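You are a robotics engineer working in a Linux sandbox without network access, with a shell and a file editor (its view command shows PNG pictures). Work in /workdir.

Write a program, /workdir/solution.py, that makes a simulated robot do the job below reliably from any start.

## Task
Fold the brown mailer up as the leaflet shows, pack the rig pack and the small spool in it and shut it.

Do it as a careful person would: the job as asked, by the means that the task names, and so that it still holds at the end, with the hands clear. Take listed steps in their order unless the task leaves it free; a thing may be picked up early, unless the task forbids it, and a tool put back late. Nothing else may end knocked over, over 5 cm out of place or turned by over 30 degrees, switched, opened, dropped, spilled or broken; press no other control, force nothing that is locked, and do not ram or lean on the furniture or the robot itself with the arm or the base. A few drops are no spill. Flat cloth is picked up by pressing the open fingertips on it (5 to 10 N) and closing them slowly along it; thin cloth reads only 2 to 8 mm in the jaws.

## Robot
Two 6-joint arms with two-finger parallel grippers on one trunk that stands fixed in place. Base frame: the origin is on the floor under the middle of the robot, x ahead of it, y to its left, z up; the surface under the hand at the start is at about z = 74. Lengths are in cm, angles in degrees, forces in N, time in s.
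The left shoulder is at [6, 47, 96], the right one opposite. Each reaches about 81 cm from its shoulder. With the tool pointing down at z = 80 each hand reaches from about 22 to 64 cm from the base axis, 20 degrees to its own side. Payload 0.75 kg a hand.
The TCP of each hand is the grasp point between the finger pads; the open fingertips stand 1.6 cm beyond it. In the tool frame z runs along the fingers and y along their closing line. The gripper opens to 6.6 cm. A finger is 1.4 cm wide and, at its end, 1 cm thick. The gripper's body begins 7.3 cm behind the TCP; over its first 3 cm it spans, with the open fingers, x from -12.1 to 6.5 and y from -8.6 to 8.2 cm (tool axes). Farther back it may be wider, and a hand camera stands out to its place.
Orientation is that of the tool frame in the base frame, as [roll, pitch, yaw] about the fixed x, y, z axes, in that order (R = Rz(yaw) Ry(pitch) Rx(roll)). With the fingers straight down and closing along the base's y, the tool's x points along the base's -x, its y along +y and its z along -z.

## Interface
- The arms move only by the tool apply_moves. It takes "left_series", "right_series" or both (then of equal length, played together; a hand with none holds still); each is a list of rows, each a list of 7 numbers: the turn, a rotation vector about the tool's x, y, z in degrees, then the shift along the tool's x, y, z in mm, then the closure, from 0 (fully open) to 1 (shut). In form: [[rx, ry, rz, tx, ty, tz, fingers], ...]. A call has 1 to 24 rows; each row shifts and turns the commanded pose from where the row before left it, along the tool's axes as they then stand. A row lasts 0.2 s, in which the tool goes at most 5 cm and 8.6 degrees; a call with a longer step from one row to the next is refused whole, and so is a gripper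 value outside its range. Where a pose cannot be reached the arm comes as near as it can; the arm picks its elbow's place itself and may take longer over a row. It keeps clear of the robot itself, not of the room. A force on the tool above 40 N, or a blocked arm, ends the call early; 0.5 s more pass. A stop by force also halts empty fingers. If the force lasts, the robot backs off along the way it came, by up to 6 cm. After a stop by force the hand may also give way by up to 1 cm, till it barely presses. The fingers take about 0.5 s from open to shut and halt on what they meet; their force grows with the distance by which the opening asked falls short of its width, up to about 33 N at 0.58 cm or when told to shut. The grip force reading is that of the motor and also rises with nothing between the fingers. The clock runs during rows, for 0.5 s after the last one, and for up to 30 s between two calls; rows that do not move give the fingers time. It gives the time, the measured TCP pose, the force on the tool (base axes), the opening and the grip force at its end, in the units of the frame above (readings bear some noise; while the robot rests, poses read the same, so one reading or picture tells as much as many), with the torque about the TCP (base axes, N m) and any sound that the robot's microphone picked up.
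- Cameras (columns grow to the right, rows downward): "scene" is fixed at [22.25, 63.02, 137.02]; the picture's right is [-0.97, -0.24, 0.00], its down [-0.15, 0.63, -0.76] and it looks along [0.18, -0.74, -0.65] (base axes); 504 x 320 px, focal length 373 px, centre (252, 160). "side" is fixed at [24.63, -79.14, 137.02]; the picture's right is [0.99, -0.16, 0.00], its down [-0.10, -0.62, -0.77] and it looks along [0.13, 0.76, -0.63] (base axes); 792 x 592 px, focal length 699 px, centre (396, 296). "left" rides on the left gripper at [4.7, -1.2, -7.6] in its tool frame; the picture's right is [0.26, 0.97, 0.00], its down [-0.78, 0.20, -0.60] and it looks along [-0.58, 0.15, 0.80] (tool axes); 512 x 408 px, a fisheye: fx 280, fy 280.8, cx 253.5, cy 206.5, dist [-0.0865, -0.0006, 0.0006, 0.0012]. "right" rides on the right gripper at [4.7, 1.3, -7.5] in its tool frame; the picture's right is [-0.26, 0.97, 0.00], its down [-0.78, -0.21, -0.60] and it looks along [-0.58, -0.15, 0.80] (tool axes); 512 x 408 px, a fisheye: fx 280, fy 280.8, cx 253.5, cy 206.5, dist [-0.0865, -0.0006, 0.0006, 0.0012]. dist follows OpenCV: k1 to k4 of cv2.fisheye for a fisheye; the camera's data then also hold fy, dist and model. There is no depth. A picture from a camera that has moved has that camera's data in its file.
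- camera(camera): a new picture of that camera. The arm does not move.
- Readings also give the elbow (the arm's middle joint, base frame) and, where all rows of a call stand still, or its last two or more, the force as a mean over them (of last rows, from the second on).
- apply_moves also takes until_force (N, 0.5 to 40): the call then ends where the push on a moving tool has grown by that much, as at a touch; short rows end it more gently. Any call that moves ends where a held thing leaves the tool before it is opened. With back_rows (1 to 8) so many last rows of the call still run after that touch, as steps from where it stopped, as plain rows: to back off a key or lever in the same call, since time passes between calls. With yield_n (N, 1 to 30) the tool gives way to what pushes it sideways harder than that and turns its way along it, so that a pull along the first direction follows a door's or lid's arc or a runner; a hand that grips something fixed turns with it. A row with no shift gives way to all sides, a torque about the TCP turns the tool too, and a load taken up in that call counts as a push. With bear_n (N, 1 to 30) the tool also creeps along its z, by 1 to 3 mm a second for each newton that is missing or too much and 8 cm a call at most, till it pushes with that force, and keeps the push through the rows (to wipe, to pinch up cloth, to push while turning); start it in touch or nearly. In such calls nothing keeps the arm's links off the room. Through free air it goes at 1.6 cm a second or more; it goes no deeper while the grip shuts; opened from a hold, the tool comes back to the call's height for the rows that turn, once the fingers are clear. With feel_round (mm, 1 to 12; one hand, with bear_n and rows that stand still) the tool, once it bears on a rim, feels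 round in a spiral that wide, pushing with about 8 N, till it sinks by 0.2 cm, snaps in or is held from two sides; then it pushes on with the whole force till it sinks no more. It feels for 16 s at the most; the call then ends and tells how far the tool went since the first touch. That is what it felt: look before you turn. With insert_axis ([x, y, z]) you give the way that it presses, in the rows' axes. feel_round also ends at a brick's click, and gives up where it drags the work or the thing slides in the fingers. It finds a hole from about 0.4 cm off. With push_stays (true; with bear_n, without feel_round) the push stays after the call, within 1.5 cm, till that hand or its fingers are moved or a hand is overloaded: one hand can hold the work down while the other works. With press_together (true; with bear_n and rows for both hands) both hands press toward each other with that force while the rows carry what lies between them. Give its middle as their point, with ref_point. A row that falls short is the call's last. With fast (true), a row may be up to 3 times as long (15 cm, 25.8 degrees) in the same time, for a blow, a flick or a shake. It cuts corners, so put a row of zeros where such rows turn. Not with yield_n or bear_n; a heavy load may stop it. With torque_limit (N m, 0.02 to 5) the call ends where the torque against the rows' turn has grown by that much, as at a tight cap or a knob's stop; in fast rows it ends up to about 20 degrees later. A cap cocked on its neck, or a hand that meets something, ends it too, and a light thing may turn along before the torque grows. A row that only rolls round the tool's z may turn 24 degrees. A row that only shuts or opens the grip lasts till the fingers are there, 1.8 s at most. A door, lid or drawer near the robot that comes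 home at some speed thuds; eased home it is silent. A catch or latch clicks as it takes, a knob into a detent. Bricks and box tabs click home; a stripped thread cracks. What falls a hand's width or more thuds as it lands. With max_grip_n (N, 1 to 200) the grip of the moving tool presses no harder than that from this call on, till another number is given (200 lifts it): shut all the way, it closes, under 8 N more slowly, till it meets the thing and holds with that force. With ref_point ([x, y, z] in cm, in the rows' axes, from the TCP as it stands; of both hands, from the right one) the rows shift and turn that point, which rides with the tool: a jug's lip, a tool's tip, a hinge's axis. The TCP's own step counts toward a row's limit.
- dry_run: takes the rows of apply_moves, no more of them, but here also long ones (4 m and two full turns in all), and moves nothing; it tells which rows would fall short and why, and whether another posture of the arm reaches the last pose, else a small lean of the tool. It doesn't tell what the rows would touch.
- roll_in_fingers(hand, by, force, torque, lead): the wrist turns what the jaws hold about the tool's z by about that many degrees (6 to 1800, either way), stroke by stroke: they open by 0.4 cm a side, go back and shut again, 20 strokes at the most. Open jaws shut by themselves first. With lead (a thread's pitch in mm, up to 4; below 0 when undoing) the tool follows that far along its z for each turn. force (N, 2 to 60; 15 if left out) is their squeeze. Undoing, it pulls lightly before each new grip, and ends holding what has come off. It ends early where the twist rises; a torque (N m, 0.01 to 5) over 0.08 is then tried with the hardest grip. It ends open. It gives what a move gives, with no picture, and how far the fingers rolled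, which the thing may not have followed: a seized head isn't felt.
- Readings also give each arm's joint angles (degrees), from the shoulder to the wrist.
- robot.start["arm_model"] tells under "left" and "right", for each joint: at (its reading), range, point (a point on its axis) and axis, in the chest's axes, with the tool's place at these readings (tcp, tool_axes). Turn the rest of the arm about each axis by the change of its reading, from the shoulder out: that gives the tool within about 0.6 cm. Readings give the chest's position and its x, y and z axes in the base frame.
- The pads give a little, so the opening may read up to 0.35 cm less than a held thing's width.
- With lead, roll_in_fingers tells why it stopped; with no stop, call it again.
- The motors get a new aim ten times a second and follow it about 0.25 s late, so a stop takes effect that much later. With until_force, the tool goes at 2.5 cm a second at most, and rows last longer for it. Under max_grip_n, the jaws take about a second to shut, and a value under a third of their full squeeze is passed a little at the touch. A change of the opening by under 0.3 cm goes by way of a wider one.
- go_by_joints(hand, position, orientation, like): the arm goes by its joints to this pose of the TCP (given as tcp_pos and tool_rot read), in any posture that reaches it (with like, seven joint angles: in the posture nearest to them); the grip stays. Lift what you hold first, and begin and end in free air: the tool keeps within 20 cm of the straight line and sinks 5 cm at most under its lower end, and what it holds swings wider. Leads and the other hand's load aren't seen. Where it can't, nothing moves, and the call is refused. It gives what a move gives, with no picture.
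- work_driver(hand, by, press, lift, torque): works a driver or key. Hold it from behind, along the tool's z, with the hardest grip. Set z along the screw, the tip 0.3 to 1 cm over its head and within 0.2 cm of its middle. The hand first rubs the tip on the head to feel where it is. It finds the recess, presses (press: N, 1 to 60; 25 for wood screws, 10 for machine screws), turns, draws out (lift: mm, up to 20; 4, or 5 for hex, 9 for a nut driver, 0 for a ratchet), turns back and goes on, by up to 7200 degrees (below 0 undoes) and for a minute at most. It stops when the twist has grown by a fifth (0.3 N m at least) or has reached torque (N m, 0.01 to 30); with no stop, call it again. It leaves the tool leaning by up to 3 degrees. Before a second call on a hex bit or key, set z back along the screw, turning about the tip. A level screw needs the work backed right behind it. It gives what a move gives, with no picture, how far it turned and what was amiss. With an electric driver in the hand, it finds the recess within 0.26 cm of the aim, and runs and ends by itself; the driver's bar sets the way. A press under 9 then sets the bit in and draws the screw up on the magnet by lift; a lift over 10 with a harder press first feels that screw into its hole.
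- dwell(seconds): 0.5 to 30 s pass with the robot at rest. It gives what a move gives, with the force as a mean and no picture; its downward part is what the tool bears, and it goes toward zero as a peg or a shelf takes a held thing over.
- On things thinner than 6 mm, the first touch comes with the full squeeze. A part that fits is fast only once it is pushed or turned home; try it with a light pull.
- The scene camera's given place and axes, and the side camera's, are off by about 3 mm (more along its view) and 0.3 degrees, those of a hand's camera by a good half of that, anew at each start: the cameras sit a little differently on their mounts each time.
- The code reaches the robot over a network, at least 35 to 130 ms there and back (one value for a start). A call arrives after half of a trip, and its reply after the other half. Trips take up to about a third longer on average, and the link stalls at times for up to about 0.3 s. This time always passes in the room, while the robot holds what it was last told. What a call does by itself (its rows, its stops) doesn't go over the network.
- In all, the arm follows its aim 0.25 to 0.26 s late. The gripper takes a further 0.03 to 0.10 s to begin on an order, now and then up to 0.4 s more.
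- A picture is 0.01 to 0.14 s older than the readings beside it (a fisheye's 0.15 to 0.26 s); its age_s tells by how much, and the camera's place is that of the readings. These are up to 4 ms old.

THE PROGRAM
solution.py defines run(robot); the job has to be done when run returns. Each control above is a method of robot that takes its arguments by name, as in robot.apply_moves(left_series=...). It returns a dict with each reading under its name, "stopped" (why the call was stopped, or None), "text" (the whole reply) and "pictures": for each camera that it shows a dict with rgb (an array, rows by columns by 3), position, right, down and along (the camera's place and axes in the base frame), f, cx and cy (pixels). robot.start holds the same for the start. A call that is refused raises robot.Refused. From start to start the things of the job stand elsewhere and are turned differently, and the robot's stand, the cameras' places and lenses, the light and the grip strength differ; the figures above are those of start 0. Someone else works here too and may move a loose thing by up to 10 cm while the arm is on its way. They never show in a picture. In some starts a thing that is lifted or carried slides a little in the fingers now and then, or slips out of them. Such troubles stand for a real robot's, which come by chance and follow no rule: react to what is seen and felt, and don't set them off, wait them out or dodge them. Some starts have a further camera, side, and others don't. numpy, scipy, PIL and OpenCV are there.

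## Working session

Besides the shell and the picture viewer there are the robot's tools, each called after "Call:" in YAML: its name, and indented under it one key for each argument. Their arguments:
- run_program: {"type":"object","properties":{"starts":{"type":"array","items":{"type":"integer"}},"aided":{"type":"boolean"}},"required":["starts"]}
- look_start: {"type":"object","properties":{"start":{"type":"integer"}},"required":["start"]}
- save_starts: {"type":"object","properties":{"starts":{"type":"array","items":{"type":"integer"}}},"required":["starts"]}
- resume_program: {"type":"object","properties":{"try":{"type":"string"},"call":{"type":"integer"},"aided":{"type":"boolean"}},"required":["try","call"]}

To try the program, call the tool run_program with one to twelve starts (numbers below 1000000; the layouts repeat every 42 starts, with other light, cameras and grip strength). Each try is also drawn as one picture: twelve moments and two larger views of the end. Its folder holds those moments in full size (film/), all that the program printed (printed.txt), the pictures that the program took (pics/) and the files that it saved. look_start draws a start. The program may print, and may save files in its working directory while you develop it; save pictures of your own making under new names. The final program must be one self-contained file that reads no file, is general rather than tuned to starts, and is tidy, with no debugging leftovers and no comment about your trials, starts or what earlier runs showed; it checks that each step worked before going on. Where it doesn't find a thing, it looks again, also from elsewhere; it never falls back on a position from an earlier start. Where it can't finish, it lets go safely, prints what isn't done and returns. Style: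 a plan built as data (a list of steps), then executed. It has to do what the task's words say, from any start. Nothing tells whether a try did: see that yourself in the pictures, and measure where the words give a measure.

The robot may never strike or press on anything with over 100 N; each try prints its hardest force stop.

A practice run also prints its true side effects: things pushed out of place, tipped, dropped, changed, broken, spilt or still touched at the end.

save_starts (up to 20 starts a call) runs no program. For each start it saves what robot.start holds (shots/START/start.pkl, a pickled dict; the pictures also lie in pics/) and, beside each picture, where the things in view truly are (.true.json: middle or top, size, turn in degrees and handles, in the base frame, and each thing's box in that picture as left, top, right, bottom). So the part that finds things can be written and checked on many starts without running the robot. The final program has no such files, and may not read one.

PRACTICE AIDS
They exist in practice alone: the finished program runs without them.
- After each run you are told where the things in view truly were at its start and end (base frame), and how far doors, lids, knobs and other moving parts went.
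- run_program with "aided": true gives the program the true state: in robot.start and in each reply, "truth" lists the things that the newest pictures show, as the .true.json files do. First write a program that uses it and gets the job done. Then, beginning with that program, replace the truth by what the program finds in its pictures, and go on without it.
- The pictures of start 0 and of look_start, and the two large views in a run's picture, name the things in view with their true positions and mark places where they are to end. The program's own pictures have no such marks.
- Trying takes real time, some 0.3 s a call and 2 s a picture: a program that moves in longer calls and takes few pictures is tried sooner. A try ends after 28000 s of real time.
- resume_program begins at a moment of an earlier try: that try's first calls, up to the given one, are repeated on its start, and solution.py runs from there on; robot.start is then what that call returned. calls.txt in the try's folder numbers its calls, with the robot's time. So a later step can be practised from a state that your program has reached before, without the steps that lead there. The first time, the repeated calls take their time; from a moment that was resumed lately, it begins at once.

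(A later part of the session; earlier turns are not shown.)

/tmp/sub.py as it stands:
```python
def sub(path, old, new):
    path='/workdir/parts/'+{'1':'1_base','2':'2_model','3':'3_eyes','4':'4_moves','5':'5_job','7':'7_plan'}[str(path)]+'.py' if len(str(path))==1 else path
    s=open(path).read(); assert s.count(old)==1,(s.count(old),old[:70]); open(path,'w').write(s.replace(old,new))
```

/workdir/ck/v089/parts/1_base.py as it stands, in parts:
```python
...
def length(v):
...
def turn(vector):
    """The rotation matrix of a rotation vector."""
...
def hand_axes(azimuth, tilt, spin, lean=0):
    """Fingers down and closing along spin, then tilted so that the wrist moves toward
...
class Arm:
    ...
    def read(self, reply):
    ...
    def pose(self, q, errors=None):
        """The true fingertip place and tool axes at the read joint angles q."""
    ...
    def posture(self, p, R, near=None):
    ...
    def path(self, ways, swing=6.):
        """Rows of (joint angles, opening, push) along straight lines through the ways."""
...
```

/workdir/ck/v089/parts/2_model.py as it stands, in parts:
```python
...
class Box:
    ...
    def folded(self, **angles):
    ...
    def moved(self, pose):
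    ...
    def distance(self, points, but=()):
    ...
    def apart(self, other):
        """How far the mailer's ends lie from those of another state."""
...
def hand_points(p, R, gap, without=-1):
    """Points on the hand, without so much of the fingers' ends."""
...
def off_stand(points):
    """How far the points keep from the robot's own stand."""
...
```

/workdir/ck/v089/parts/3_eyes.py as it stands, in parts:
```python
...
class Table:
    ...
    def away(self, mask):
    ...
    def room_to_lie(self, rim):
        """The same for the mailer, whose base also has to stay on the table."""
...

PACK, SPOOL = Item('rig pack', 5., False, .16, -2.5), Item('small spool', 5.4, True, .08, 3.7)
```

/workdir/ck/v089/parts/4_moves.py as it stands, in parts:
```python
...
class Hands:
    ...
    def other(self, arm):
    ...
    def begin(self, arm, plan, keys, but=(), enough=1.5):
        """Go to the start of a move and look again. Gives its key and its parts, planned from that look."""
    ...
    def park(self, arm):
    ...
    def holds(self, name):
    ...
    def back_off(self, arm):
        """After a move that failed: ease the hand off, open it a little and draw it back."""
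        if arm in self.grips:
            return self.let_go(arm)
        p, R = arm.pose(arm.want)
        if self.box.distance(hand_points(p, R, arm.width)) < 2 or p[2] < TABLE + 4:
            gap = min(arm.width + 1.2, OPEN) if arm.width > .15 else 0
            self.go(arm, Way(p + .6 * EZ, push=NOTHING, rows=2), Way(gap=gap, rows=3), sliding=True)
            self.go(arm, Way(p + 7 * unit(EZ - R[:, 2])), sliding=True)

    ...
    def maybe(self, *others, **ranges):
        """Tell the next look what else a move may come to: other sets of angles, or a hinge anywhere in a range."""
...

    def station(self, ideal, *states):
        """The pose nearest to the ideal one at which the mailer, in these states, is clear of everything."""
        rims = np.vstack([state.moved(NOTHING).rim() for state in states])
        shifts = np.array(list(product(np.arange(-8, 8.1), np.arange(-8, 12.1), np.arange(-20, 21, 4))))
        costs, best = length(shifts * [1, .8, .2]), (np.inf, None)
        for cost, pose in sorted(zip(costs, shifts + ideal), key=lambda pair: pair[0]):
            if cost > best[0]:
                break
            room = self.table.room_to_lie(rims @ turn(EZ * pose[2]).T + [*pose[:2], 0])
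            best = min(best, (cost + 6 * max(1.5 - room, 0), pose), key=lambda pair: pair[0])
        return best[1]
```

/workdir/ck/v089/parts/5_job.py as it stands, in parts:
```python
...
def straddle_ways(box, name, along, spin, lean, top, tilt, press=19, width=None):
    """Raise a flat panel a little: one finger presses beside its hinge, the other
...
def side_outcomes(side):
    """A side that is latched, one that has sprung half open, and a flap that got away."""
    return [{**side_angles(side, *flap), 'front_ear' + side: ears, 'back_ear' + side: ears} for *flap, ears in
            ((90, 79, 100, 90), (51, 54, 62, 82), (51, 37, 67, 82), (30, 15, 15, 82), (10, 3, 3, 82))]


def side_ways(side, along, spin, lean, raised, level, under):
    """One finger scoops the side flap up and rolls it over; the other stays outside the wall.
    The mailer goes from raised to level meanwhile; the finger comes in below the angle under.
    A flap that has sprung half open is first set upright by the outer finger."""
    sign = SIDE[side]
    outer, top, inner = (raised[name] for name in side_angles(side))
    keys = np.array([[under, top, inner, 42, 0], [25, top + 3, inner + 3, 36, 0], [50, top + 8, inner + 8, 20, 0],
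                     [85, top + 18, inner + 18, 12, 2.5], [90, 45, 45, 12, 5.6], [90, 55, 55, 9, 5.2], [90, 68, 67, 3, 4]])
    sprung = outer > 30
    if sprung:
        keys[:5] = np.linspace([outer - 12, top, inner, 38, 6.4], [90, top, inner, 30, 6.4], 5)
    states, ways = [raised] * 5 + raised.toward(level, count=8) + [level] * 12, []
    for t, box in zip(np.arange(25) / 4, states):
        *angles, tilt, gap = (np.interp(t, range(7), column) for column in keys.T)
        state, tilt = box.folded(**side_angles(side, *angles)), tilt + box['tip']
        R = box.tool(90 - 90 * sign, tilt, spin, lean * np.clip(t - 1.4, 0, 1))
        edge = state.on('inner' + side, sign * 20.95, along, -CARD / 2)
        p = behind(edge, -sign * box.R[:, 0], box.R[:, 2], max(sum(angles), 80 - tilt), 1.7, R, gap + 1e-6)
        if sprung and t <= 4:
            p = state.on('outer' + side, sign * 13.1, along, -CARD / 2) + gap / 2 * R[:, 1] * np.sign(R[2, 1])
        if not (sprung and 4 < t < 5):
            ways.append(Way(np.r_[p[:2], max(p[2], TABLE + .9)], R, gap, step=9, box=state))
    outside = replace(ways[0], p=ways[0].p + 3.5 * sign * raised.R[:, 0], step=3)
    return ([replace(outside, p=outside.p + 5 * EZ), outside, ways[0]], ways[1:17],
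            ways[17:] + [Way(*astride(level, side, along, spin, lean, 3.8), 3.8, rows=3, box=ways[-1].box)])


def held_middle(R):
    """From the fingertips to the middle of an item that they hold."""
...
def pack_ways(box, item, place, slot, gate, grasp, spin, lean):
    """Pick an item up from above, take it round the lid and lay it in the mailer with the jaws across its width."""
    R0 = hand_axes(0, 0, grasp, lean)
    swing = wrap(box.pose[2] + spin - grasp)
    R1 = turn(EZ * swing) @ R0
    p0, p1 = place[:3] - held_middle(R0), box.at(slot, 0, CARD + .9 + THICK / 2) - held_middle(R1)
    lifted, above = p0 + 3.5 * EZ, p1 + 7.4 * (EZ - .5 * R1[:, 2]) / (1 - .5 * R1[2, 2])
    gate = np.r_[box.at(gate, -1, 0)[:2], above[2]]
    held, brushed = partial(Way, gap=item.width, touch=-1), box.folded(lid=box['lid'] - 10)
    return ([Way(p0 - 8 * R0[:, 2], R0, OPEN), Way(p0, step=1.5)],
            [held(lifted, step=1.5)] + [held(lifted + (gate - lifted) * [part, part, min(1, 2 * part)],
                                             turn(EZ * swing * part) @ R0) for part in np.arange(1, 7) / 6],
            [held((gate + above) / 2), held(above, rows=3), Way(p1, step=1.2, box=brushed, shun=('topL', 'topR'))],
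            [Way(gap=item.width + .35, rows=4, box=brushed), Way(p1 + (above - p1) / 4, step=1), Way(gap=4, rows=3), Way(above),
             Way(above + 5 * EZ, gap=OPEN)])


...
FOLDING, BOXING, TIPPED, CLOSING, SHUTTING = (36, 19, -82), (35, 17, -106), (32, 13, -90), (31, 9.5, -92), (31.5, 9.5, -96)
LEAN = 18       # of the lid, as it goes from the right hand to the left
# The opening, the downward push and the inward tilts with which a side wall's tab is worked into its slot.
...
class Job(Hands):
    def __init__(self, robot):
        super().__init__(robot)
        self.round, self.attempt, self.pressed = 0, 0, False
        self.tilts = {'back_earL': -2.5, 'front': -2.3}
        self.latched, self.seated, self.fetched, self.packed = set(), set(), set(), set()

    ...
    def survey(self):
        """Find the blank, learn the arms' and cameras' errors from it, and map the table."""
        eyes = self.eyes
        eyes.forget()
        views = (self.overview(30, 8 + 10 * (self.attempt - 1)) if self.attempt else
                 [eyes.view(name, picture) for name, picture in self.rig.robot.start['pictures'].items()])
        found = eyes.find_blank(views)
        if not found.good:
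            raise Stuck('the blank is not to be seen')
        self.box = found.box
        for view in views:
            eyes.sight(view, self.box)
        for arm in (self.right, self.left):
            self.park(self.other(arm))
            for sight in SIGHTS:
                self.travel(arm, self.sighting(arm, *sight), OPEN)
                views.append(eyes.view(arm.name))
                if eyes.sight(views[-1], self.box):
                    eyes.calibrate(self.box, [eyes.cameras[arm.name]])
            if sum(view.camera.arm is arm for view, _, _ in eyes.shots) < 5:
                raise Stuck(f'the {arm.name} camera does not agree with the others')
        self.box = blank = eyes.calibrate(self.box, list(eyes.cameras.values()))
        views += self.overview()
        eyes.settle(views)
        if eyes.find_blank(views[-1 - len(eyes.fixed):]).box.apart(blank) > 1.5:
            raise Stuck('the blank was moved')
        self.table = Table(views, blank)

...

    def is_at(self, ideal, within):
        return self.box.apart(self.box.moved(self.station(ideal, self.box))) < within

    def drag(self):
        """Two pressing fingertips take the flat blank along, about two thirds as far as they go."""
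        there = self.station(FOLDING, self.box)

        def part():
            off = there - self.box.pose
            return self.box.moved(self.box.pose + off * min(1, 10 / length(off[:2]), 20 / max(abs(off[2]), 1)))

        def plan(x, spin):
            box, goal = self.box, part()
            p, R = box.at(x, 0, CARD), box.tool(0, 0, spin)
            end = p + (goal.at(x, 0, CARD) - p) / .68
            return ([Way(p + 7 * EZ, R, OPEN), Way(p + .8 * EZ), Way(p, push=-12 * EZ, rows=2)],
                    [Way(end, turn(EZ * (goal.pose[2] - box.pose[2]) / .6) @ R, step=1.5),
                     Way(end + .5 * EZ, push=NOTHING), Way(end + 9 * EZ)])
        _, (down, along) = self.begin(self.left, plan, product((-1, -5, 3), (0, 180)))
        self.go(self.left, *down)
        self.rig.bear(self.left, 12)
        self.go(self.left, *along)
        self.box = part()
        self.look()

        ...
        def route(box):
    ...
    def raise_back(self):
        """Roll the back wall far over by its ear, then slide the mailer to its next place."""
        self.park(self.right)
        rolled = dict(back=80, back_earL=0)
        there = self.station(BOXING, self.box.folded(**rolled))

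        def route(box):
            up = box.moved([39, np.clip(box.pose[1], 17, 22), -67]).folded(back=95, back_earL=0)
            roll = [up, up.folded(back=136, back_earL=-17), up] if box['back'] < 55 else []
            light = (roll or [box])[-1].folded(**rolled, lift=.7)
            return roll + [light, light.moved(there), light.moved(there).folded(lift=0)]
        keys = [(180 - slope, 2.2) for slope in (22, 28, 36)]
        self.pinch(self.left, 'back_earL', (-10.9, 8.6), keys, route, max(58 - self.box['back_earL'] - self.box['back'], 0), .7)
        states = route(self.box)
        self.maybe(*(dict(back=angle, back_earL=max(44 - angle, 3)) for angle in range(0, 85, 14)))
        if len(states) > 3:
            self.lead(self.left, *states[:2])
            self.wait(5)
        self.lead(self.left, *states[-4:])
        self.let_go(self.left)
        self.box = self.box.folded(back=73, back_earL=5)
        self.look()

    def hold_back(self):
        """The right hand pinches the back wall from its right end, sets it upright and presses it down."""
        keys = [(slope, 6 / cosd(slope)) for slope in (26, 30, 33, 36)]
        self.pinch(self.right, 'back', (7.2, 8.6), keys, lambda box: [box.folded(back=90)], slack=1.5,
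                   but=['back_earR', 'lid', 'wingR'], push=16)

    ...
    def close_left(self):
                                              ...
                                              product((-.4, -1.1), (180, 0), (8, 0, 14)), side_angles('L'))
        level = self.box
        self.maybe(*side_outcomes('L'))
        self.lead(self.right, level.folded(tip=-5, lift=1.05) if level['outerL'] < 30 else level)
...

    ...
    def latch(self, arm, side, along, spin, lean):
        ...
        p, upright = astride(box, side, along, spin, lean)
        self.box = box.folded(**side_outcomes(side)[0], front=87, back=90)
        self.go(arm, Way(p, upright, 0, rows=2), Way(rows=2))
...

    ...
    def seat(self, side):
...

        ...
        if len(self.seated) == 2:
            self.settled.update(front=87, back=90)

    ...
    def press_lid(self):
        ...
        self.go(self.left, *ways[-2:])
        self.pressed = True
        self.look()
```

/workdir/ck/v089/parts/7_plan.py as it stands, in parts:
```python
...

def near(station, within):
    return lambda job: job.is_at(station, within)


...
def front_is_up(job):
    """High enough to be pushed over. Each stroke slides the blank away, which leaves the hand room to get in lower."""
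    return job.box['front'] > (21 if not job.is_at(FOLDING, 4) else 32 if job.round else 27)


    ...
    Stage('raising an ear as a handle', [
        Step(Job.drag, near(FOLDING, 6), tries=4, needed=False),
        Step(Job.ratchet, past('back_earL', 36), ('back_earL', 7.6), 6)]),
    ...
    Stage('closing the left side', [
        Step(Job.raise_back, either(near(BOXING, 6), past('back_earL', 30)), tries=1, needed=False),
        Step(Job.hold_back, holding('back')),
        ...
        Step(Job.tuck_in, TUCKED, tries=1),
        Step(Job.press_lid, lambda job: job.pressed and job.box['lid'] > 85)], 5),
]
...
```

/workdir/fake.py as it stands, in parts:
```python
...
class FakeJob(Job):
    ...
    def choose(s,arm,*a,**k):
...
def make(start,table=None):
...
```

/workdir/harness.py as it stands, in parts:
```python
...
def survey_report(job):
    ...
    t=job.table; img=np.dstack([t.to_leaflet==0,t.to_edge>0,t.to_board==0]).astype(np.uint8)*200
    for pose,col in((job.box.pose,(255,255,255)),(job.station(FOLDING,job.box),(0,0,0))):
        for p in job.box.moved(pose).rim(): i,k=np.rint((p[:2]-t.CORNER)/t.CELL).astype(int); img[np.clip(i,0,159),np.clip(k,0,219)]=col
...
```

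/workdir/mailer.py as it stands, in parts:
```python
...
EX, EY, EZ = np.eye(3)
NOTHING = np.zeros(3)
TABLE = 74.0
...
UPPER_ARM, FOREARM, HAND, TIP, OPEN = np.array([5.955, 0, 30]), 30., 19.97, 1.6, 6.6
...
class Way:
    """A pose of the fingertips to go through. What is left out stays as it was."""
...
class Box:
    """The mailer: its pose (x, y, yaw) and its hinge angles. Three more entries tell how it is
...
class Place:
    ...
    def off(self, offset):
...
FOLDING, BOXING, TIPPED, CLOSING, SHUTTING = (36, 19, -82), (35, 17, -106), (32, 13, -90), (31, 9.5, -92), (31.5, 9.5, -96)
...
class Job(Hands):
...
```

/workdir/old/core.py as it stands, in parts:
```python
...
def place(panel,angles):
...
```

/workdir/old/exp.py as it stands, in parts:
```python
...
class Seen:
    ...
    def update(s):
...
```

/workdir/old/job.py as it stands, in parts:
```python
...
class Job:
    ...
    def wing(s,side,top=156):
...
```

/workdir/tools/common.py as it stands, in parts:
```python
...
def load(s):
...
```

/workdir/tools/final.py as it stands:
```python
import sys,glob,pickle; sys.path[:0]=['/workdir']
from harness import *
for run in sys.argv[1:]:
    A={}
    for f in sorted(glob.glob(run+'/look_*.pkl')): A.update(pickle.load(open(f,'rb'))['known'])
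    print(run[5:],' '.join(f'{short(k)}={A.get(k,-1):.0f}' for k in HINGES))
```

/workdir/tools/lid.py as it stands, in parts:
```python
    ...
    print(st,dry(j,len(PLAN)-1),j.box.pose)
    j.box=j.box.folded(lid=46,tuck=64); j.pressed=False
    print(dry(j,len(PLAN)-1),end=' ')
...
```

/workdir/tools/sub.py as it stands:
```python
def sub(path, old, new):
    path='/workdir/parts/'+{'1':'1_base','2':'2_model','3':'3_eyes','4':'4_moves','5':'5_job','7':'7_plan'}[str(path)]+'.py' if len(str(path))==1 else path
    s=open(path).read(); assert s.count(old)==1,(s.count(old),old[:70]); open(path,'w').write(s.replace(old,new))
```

View /tmp/m.png

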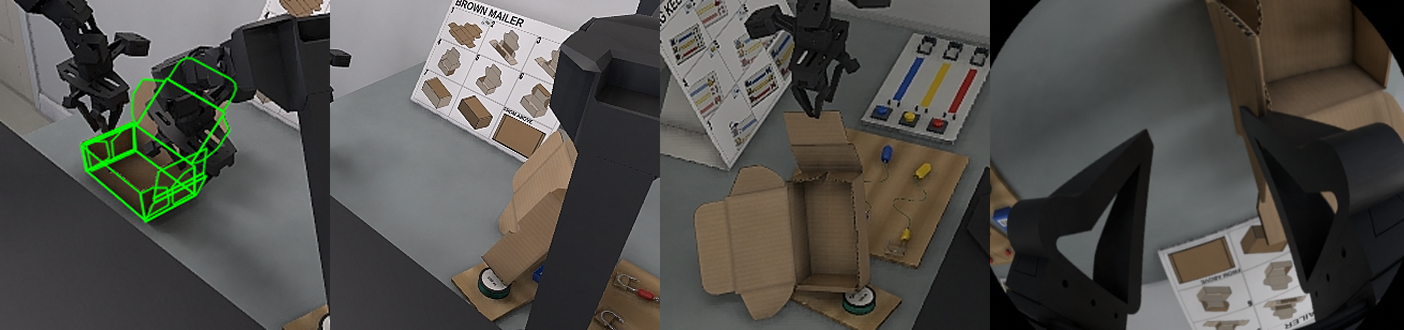

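```bash
cd /workdir
grep -h inbox runs/089_*/log.txt runs/090_*/log.txt | sed 's/.*inbox//' | tr '\n' ' '; cat > /tmp/e.py <<'E'
from sub import sub
# left side: hold the back wall a little short of upright
sub(5,"lambda box: [box.folded(back=90)], slack=1.5,","lambda box: [box.folded(back=UPRIGHT)], slack=1.5,")
sub(5,"        level = self.box\n        self.maybe(*side_outcomes('L'))","        level = self.box.folded(back=UPRIGHT - self.round)\n        self.maybe(*side_outcomes('L'))")
sub(5,"LEAN = 18 ","UPRIGHT = 88.5  # a wall that leans in at all stops the side wall's top strip\nLEAN = 18 ")
sub(5,"self.box = box.folded(**side_outcomes(side)[0], front=87, back=90)","self.box = box.folded(**side_outcomes(side)[0], front=87, back=UPRIGHT)")
sub(5,"self.settled.update(front=87, back=90)","self.settled.update(front=87, back=UPRIGHT)")
sub(5,"        self.park(self.other(arm))\n        key, (ways, _) = self.begin(arm, plan, product((-1,), (180, 0), (14, 7, 0, -7)),",
      "        if states or not self.holds('back'):\n            self.park(self.other(arm))\n        key, (ways, _) = self.begin(arm, plan, product((-1,), (180, 0), (14, 7, 0, -7)),")
# deeper finger while the flap is raised; a flap that was bent the wrong way
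sub(5,"max(sum(angles), 80 - tilt), 1.7, R, gap + 1e-6)","max(sum(angles), 80 - tilt), depth, R, gap + 1e-6)")
sub(5,"*angles, tilt, gap = (np.interp","*angles, tilt, gap, depth = (np.interp")
sub(5,'''    keys = np.array([[under, top, inner, 42, 0], [25, top + 3, inner + 3, 36, 0], [50, top + 8, inner + 8, 20, 0],
                     [85, top + 18, inner + 18, 12, 2.5], [90, 45, 45, 12, 5.6], [90, 55, 55, 9, 5.2], [90, 68, 67, 3, 4]])
    sprung = outer > 30
    if sprung:
        keys[:5] = np.linspace([outer - 12, top, inner, 38, 6.4], [90, top, inner, 30, 6.4], 5)
''','''    # The three hinges' angles, the hand's tilt and opening, and how far under the flap's edge the finger is.
    keys = np.array([[under, top, inner, 42, 0, 1.7], [25, top + 3, inner + 3, 36, 0, 2.3], [50, top + 8, inner + 8, 20, 0, 2.6],
                     [85, top + 18, inner + 18, 12, 2.5, 2.6], [90, 45, 45, 12, 5.6, 2], [90, 55, 55, 9, 5.2, 1.7],
                     [90, 68, 67, 3, 4, 1.7]])
    sprung = outer > 30 and top + inner > 60
    if sprung:
        keys[:5] = np.linspace([outer - 12, top, inner, 38, 6.4, 1.7], [90, top, inner, 30, 6.4, 1.7], 5)
    elif outer > 22:
        keys[:3, 0] = np.maximum(keys[:3, 0], outer + np.array([-12, 5, 15]))
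''')
sub(5,'''    """A side that is latched, one that has sprung half open, and a flap that got away."""''','''    """A side that is latched, one that has sprung half open, one that is stuck on the way, and a flap that got away."""''')
sub(5,"(51, 37, 67, 82), (30, 15, 15, 82), (10, 3, 3, 82))]","(51, 37, 67, 82), (85, 48, 82, 86), (52, 38, -42, 82),\n             (30, 15, 15, 82), (10, 3, 3, 82))]")
sub(4,"if self.box.distance(hand_points(p, R, arm.width)) < 2 or p[2] < TABLE + 4:","if self.box.distance(hand_points(p, R, arm.width)) < (9 if arm.adrift else 2) or p[2] < TABLE + 4:")
# the lid
sub(5,"self.round, self.attempt, self.pressed = 0, 0, False","self.round, self.attempt, self.presses = 0, 0, 0")
sub(5,"        self.pressed = True\n","        self.presses += 1\n")
sub(7,"lambda job: job.pressed and job.box['lid'] > 85)","lambda job: job.presses and job.box['lid'] > max(90 - 5 * job.presses, 78))")
sub('/workdir/tools/lid.py',"j.pressed=False","j.presses=0")
E
PYTHONPATH=tools python /tmp/e.py && ./build.sh; sed -n 1,3p build.sh; python - <<'E'
import cv2,pickle,sys,numpy as np
sys.path[:0]=['/workdir']
a=cv2.imread('/workdir/shots/27/pics/000_side.png'); b=cv2.imread('/workdir/shots/16/pics/000_side.png'); cv2.imwrite('/tmp/m.png',cv2.resize(np.hstack([a,b]),None,fx=.75,fy=.75))
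E
```

```text
 [-3.1  0.2  1.1]  [3.8 0.2 1.1]  [-3.  -0.1  1.1]  [ 3.3 -0.   1.1]  [-2.4 -0.1  1.1]  [ 3.8 -0.3  1.1]  [-3.2 -0.4  1.1]  [ 3.4 -0.3  1.1]  [-2.7  0.5  1.1]  [3.7 0.5 1.1]  [-2.8 -0.8  1.1]  [ 3.8 -0.6  1.1]  [-2.2  0.6  1.1]  [4.2 0.3 1.1]  [-2.2 -0.5  1.1]  [ 3.8 -0.4  1.1]  [-2.6 -0.2  1.1]  [ 3.8 -0.1  1.1]  [-2.7 -0.5  1.1]  [ 3.4 -0.6  1.1]  [-3.3 -0.1  1.1]  [ 3.4 -0.1  1.1]  [-3.2  0.2  1.1]  [3.4 0.  1.1]  [-2.8 -0.   1.1]  [ 4.3 -0.   1.1]  [-2.9 -0.4  1.1]  [ 3.3 -0.3  1.1] #!/bin/bash
cd /workdir; cat parts/[0-9]_*.py > mailer.py
```

View /tmp/m.png

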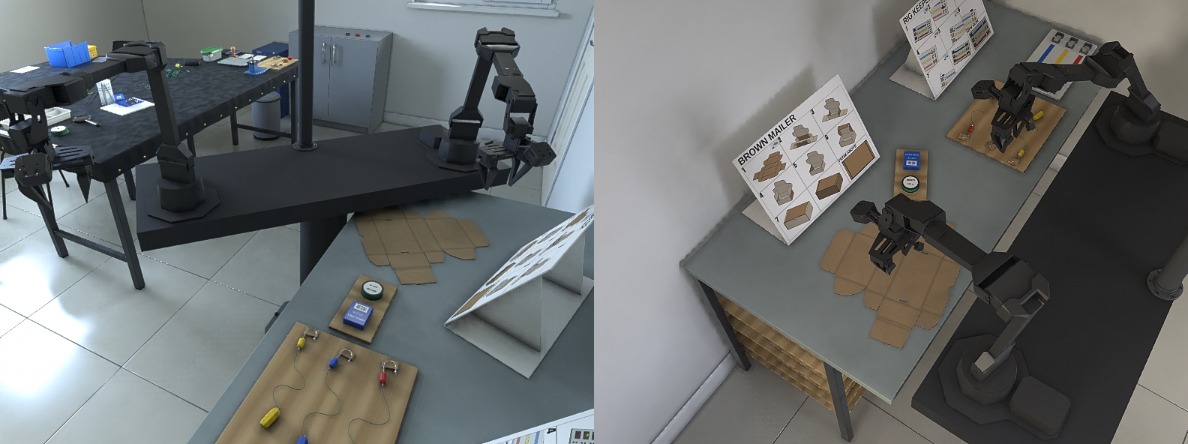

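```bash
cd /workdir
cat > /tmp/c.py <<'E'
import sys; sys.path.insert(0,'/workdir')
from fake import *
tables=pickle.load(open('/workdir/ck/tables.pkl','rb'))
for s in range(42):
    d,T=load(s); o=[]
    for n in('rig pack','small spool'):
        c=np.array(T[n]['centre']); r=length(c[:2]-[6,-47])
        if r>58: o.append('%s %s yaw %.0f r=%.1f'%(n[:3],c[:2],T[n]['yaw'],r))
    if o: print(s,'; '.join(o))
j=make(16,tables[16]); place=np.r_[j.items['rig pack']]
for grasp in (place[3],place[3]+180):
  for lean in (-55,-50,-45,-39,-33,33,39,45,50,55):
    R=hand_axes(0,0,grasp,lean); p=place[:3]-held_middle(R)
    plan=lambda *k:[[Way(p-6*R[:,2],R,OPEN),Way(p,touch=2),Way(p+2*EZ,touch=2)]]
    r=j.choose(j.right,plan,[(0,)],['boards'],3)
    if r[0]>-50: print(grasp,lean,r[:2])
imgs=[]
for s in (27,16):
    t=tables[s]; img=np.dstack([t.to_leaflet==0,t.to_edge>0,t.to_board==0]).astype(np.uint8)*200; j=make(s,t)
    for pose,col in((j.box.pose,(255,255,255)),(j.station(FOLDING,j.box),(0,0,255)),(FOLDING,(0,255,255))):
        for p in j.box.moved(pose).rim(): i,k=np.rint((p[:2]-t.CORNER)/t.CELL).astype(int); img[np.clip(i,0,159),np.clip(k,0,219)]=col
    img[16]=128; imgs.append(cv2.resize(img[::-1,::-1],None,fx=2.5,fy=2.5,interpolation=cv2.INTER_NEAREST)); print(j.box.pose)
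cv2.imwrite('/tmp/m.png',np.hstack(imgs))
E
OMP_NUM_THREADS=1 python /tmp/c.py; python tools/final.py runs/090_start7[1245678] | cut -d' ' -f1-5,16-17
```

```text
16 rig [59.1 -5.6] yaw -150 r=67.3; sma [54.4  2.5] yaw -150 r=69.2
21 sma [55.9 -7.2] yaw 120 r=63.8
23 sma [52.6 -7.1] yaw 110 r=61.3
27 rig [ 56.  -13.4] yaw -137 r=60.2; sma [49.6 -6.7] yaw -137 r=59.4
37 sma [ 56.1 -10. ] yaw 145 r=62.3
[ 29.3  11.7 -13. ]
[ 36.7  28.5 -79. ]
090_start71 front=84 back=86 lid=97 tuck=82 wL=93 wR=103
090_start72 front=84 back=88 lid=95 tuck=84 wL=102 wR=103
090_start74 front=84 back=87 lid=96 tuck=83 wL=98 wR=103
090_start75 front=84 back=88 lid=95 tuck=84 wL=94 wR=103
090_start76 front=84 back=87 lid=95 tuck=84 wL=95 wR=103
090_start77 front=84 back=86 lid=93 tuck=85 wL=92 wR=126
090_start78 front=84 back=87 lid=95 tuck=84 wL=95 wR=103
```

View /tmp/m.png

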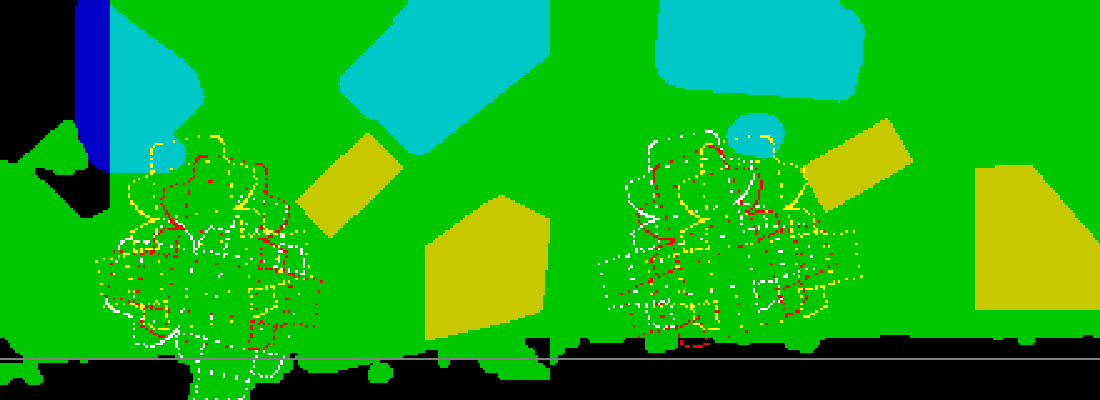

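```bash
cd /workdir
cat > /tmp/e.py <<'E'
from sub import sub
sub(5,'''    """Pick an item up from above, take it round the lid and lay it in the mailer with the jaws across its width."""''',
'''    """Pick an item up from above, take it round the lid and lay it in the mailer with the jaws across its width.
    At the end it goes a little to the left, out of the way of the lid's right wing."""''')
sub(5,"    lifted, above = p0 + 3.5 * EZ, p1 + 7.4 * (EZ - .5 * R1[:, 2]) / (1 - .5 * R1[2, 2])\n",
      "    lifted, above = p0 + 3.5 * EZ, p1 + 7.4 * (EZ - .5 * R1[:, 2]) / (1 - .5 * R1[2, 2])\n    p2 = p1 - .75 * box.R[:, 0]\n")
sub(5,"[held((gate + above) / 2), held(above, rows=3), Way(p1, step=1.2, box=brushed, shun=('topL', 'topR'))],",
      "[held((gate + above) / 2), held(above, rows=3), Way(p1, step=1.2, box=brushed, shun=('topL', 'topR')),\n             Way(p2, rows=3, box=brushed, shun=('topL', 'topR'))],")
sub(5,"Way(p1 + (above - p1) / 4, step=1)","Way(p2 + (above - p1) / 4, step=1)")
sub(3,"False, .16, -2.5)","False, .16, -1.9)")
# a station that keeps the hand off the stand
sub(4,'''    def station(self, ideal, *states):
        """The pose nearest to the ideal one at which the mailer, in these states, is clear of everything."""
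        rims = np.vstack([state.moved(NOTHING).rim() for state in states])
''','''    def station(self, ideal, state, hand=np.array([[0, 0, 99]])):
        """The pose nearest to the ideal one at which the mailer, in this state, is clear of everything,
        and the points of a hand that works on it are clear of the stand."""
        rim = state.moved(NOTHING).rim()
''')
sub(4,'''            room = self.table.room_to_lie(rims @ turn(EZ * pose[2]).T + [*pose[:2], 0])
''','''            placed = lambda points: points @ turn(EZ * pose[2]).T + [*pose[:2], 0]
            room = min(self.table.room_to_lie(placed(rim)), off_stand(placed(hand)) + .8)
''')
sub(5,'''    def is_at(self, ideal, within):
        return self.box.apart(self.box.moved(self.station(ideal, self.box))) < within
''','''    def folding(self):
        """Where the walls are folded up: there the left hand has to fit between the front wall and the stand."""
        arm, ideal = self.left, Box(FOLDING)
        way = straddle_ways(ideal, 'front', 3, 0, 0, 0, -2.5)[0][-1]
        as_read = hand_points(*arm.pose(arm.posture(way.p, way.R), np.zeros(12)), OPEN) - 3 * EZ
        return self.station(FOLDING, self.box, (as_read - [*FOLDING[:2], 0]) @ ideal.R)

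    def boxing(self):
        return self.station(BOXING, self.box.folded(back=80, back_earL=0))
''')
sub(5,"        there = self.station(FOLDING, self.box)\n\n        def part():","        there = self.folding()\n\n        def part():")
sub(5,"        there = self.station(FOLDING, self.box)\n\n        def route(box):","        there = self.folding()\n\n        def route(box):")
sub(5,'''        rolled = dict(back=80, back_earL=0)
        there = self.station(BOXING, self.box.folded(**rolled))
''','''        there = self.boxing()
''')
sub(5,".folded(**rolled, lift=.7)",".folded(back=80, back_earL=0, lift=.7)")
sub(7,'''def near(station, within):
    return lambda job: job.is_at(station, within)
''','''def near(station, within):
    return lambda job: job.box.apart(job.box.moved(station(job))) < within
''')
sub(7,"(21 if not job.is_at(FOLDING, 4) else","(21 if not near(Job.folding, 4)(job) else")
import re
p='/workdir/parts/7_plan.py'; s=open(p).read().replace('near(FOLDING','near(Job.folding').replace('near(BOXING','near(Job.boxing'); open(p,'w').write(s)
sub('/workdir/harness.py',"job.station(FOLDING,job.box)","job.folding()")
E
PYTHONPATH=tools python /tmp/e.py && ./build.sh; cat > /tmp/c.py <<'E'
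import sys; sys.path[:0]=['/workdir','/workdir/tools']
from fake import *
import glob
for run in sorted(glob.glob('runs/089_*')+glob.glob('runs/090_*')):
    L=pickle.load(open(sorted(glob.glob(run+'/look_*.pkl'))[0],'rb')); j=make(0); j.left.errors[:]=L['arms']['left'].errors
    ideal=Box(FOLDING); way=straddle_ways(ideal,'front',3,0,0,0,-2.5)[0][-1]; a=j.left
    print(run[-2:],'%.1f'%off_stand(hand_points(*a.pose(a.posture(way.p,way.R),np.zeros(12)),OPEN)-3*EZ),j.folding(),end=' | ')
E
OMP_NUM_THREADS=1 python /tmp/c.py; grep -h -A1 "^ratchet front" runs/089_*/log.txt runs/090_*/log.txt | grep stand | sort | uniq -c
```

```text
59 2.9 [ 36.  19. -82.] | 61 2.0 [ 36.  19. -82.] | 62 1.7 [ 36.  19. -82.] | 63 2.4 [ 36.  19. -82.] | 64 2.1 [ 36.  19. -82.] | 65 2.7 [ 36.  19. -82.] | 66 1.5 [ 36.  19. -82.] | 67 0.3 [ 36.  19. -78.] | 68 2.4 [ 36.  19. -82.] | 70 2.2 [ 36.  19. -82.] | 71 2.0 [ 36.  19. -82.] | 72 2.6 [ 36.  19. -82.] | 73 2.0 [ 36.  19. -82.] | 74 3.1 [ 36.  19. -82.] | 75 1.7 [ 36.  19. -82.] | 76 1.6 [ 36.  19. -82.] | 77 2.3 [ 36.  19. -82.] | 78 2.0 [ 36.  19. -82.] |      14     0,0 0.1 stand
     10     0,0 0.2 stand
      1     0,0 0.5 stand
      1     0,0 0.7 stand
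```

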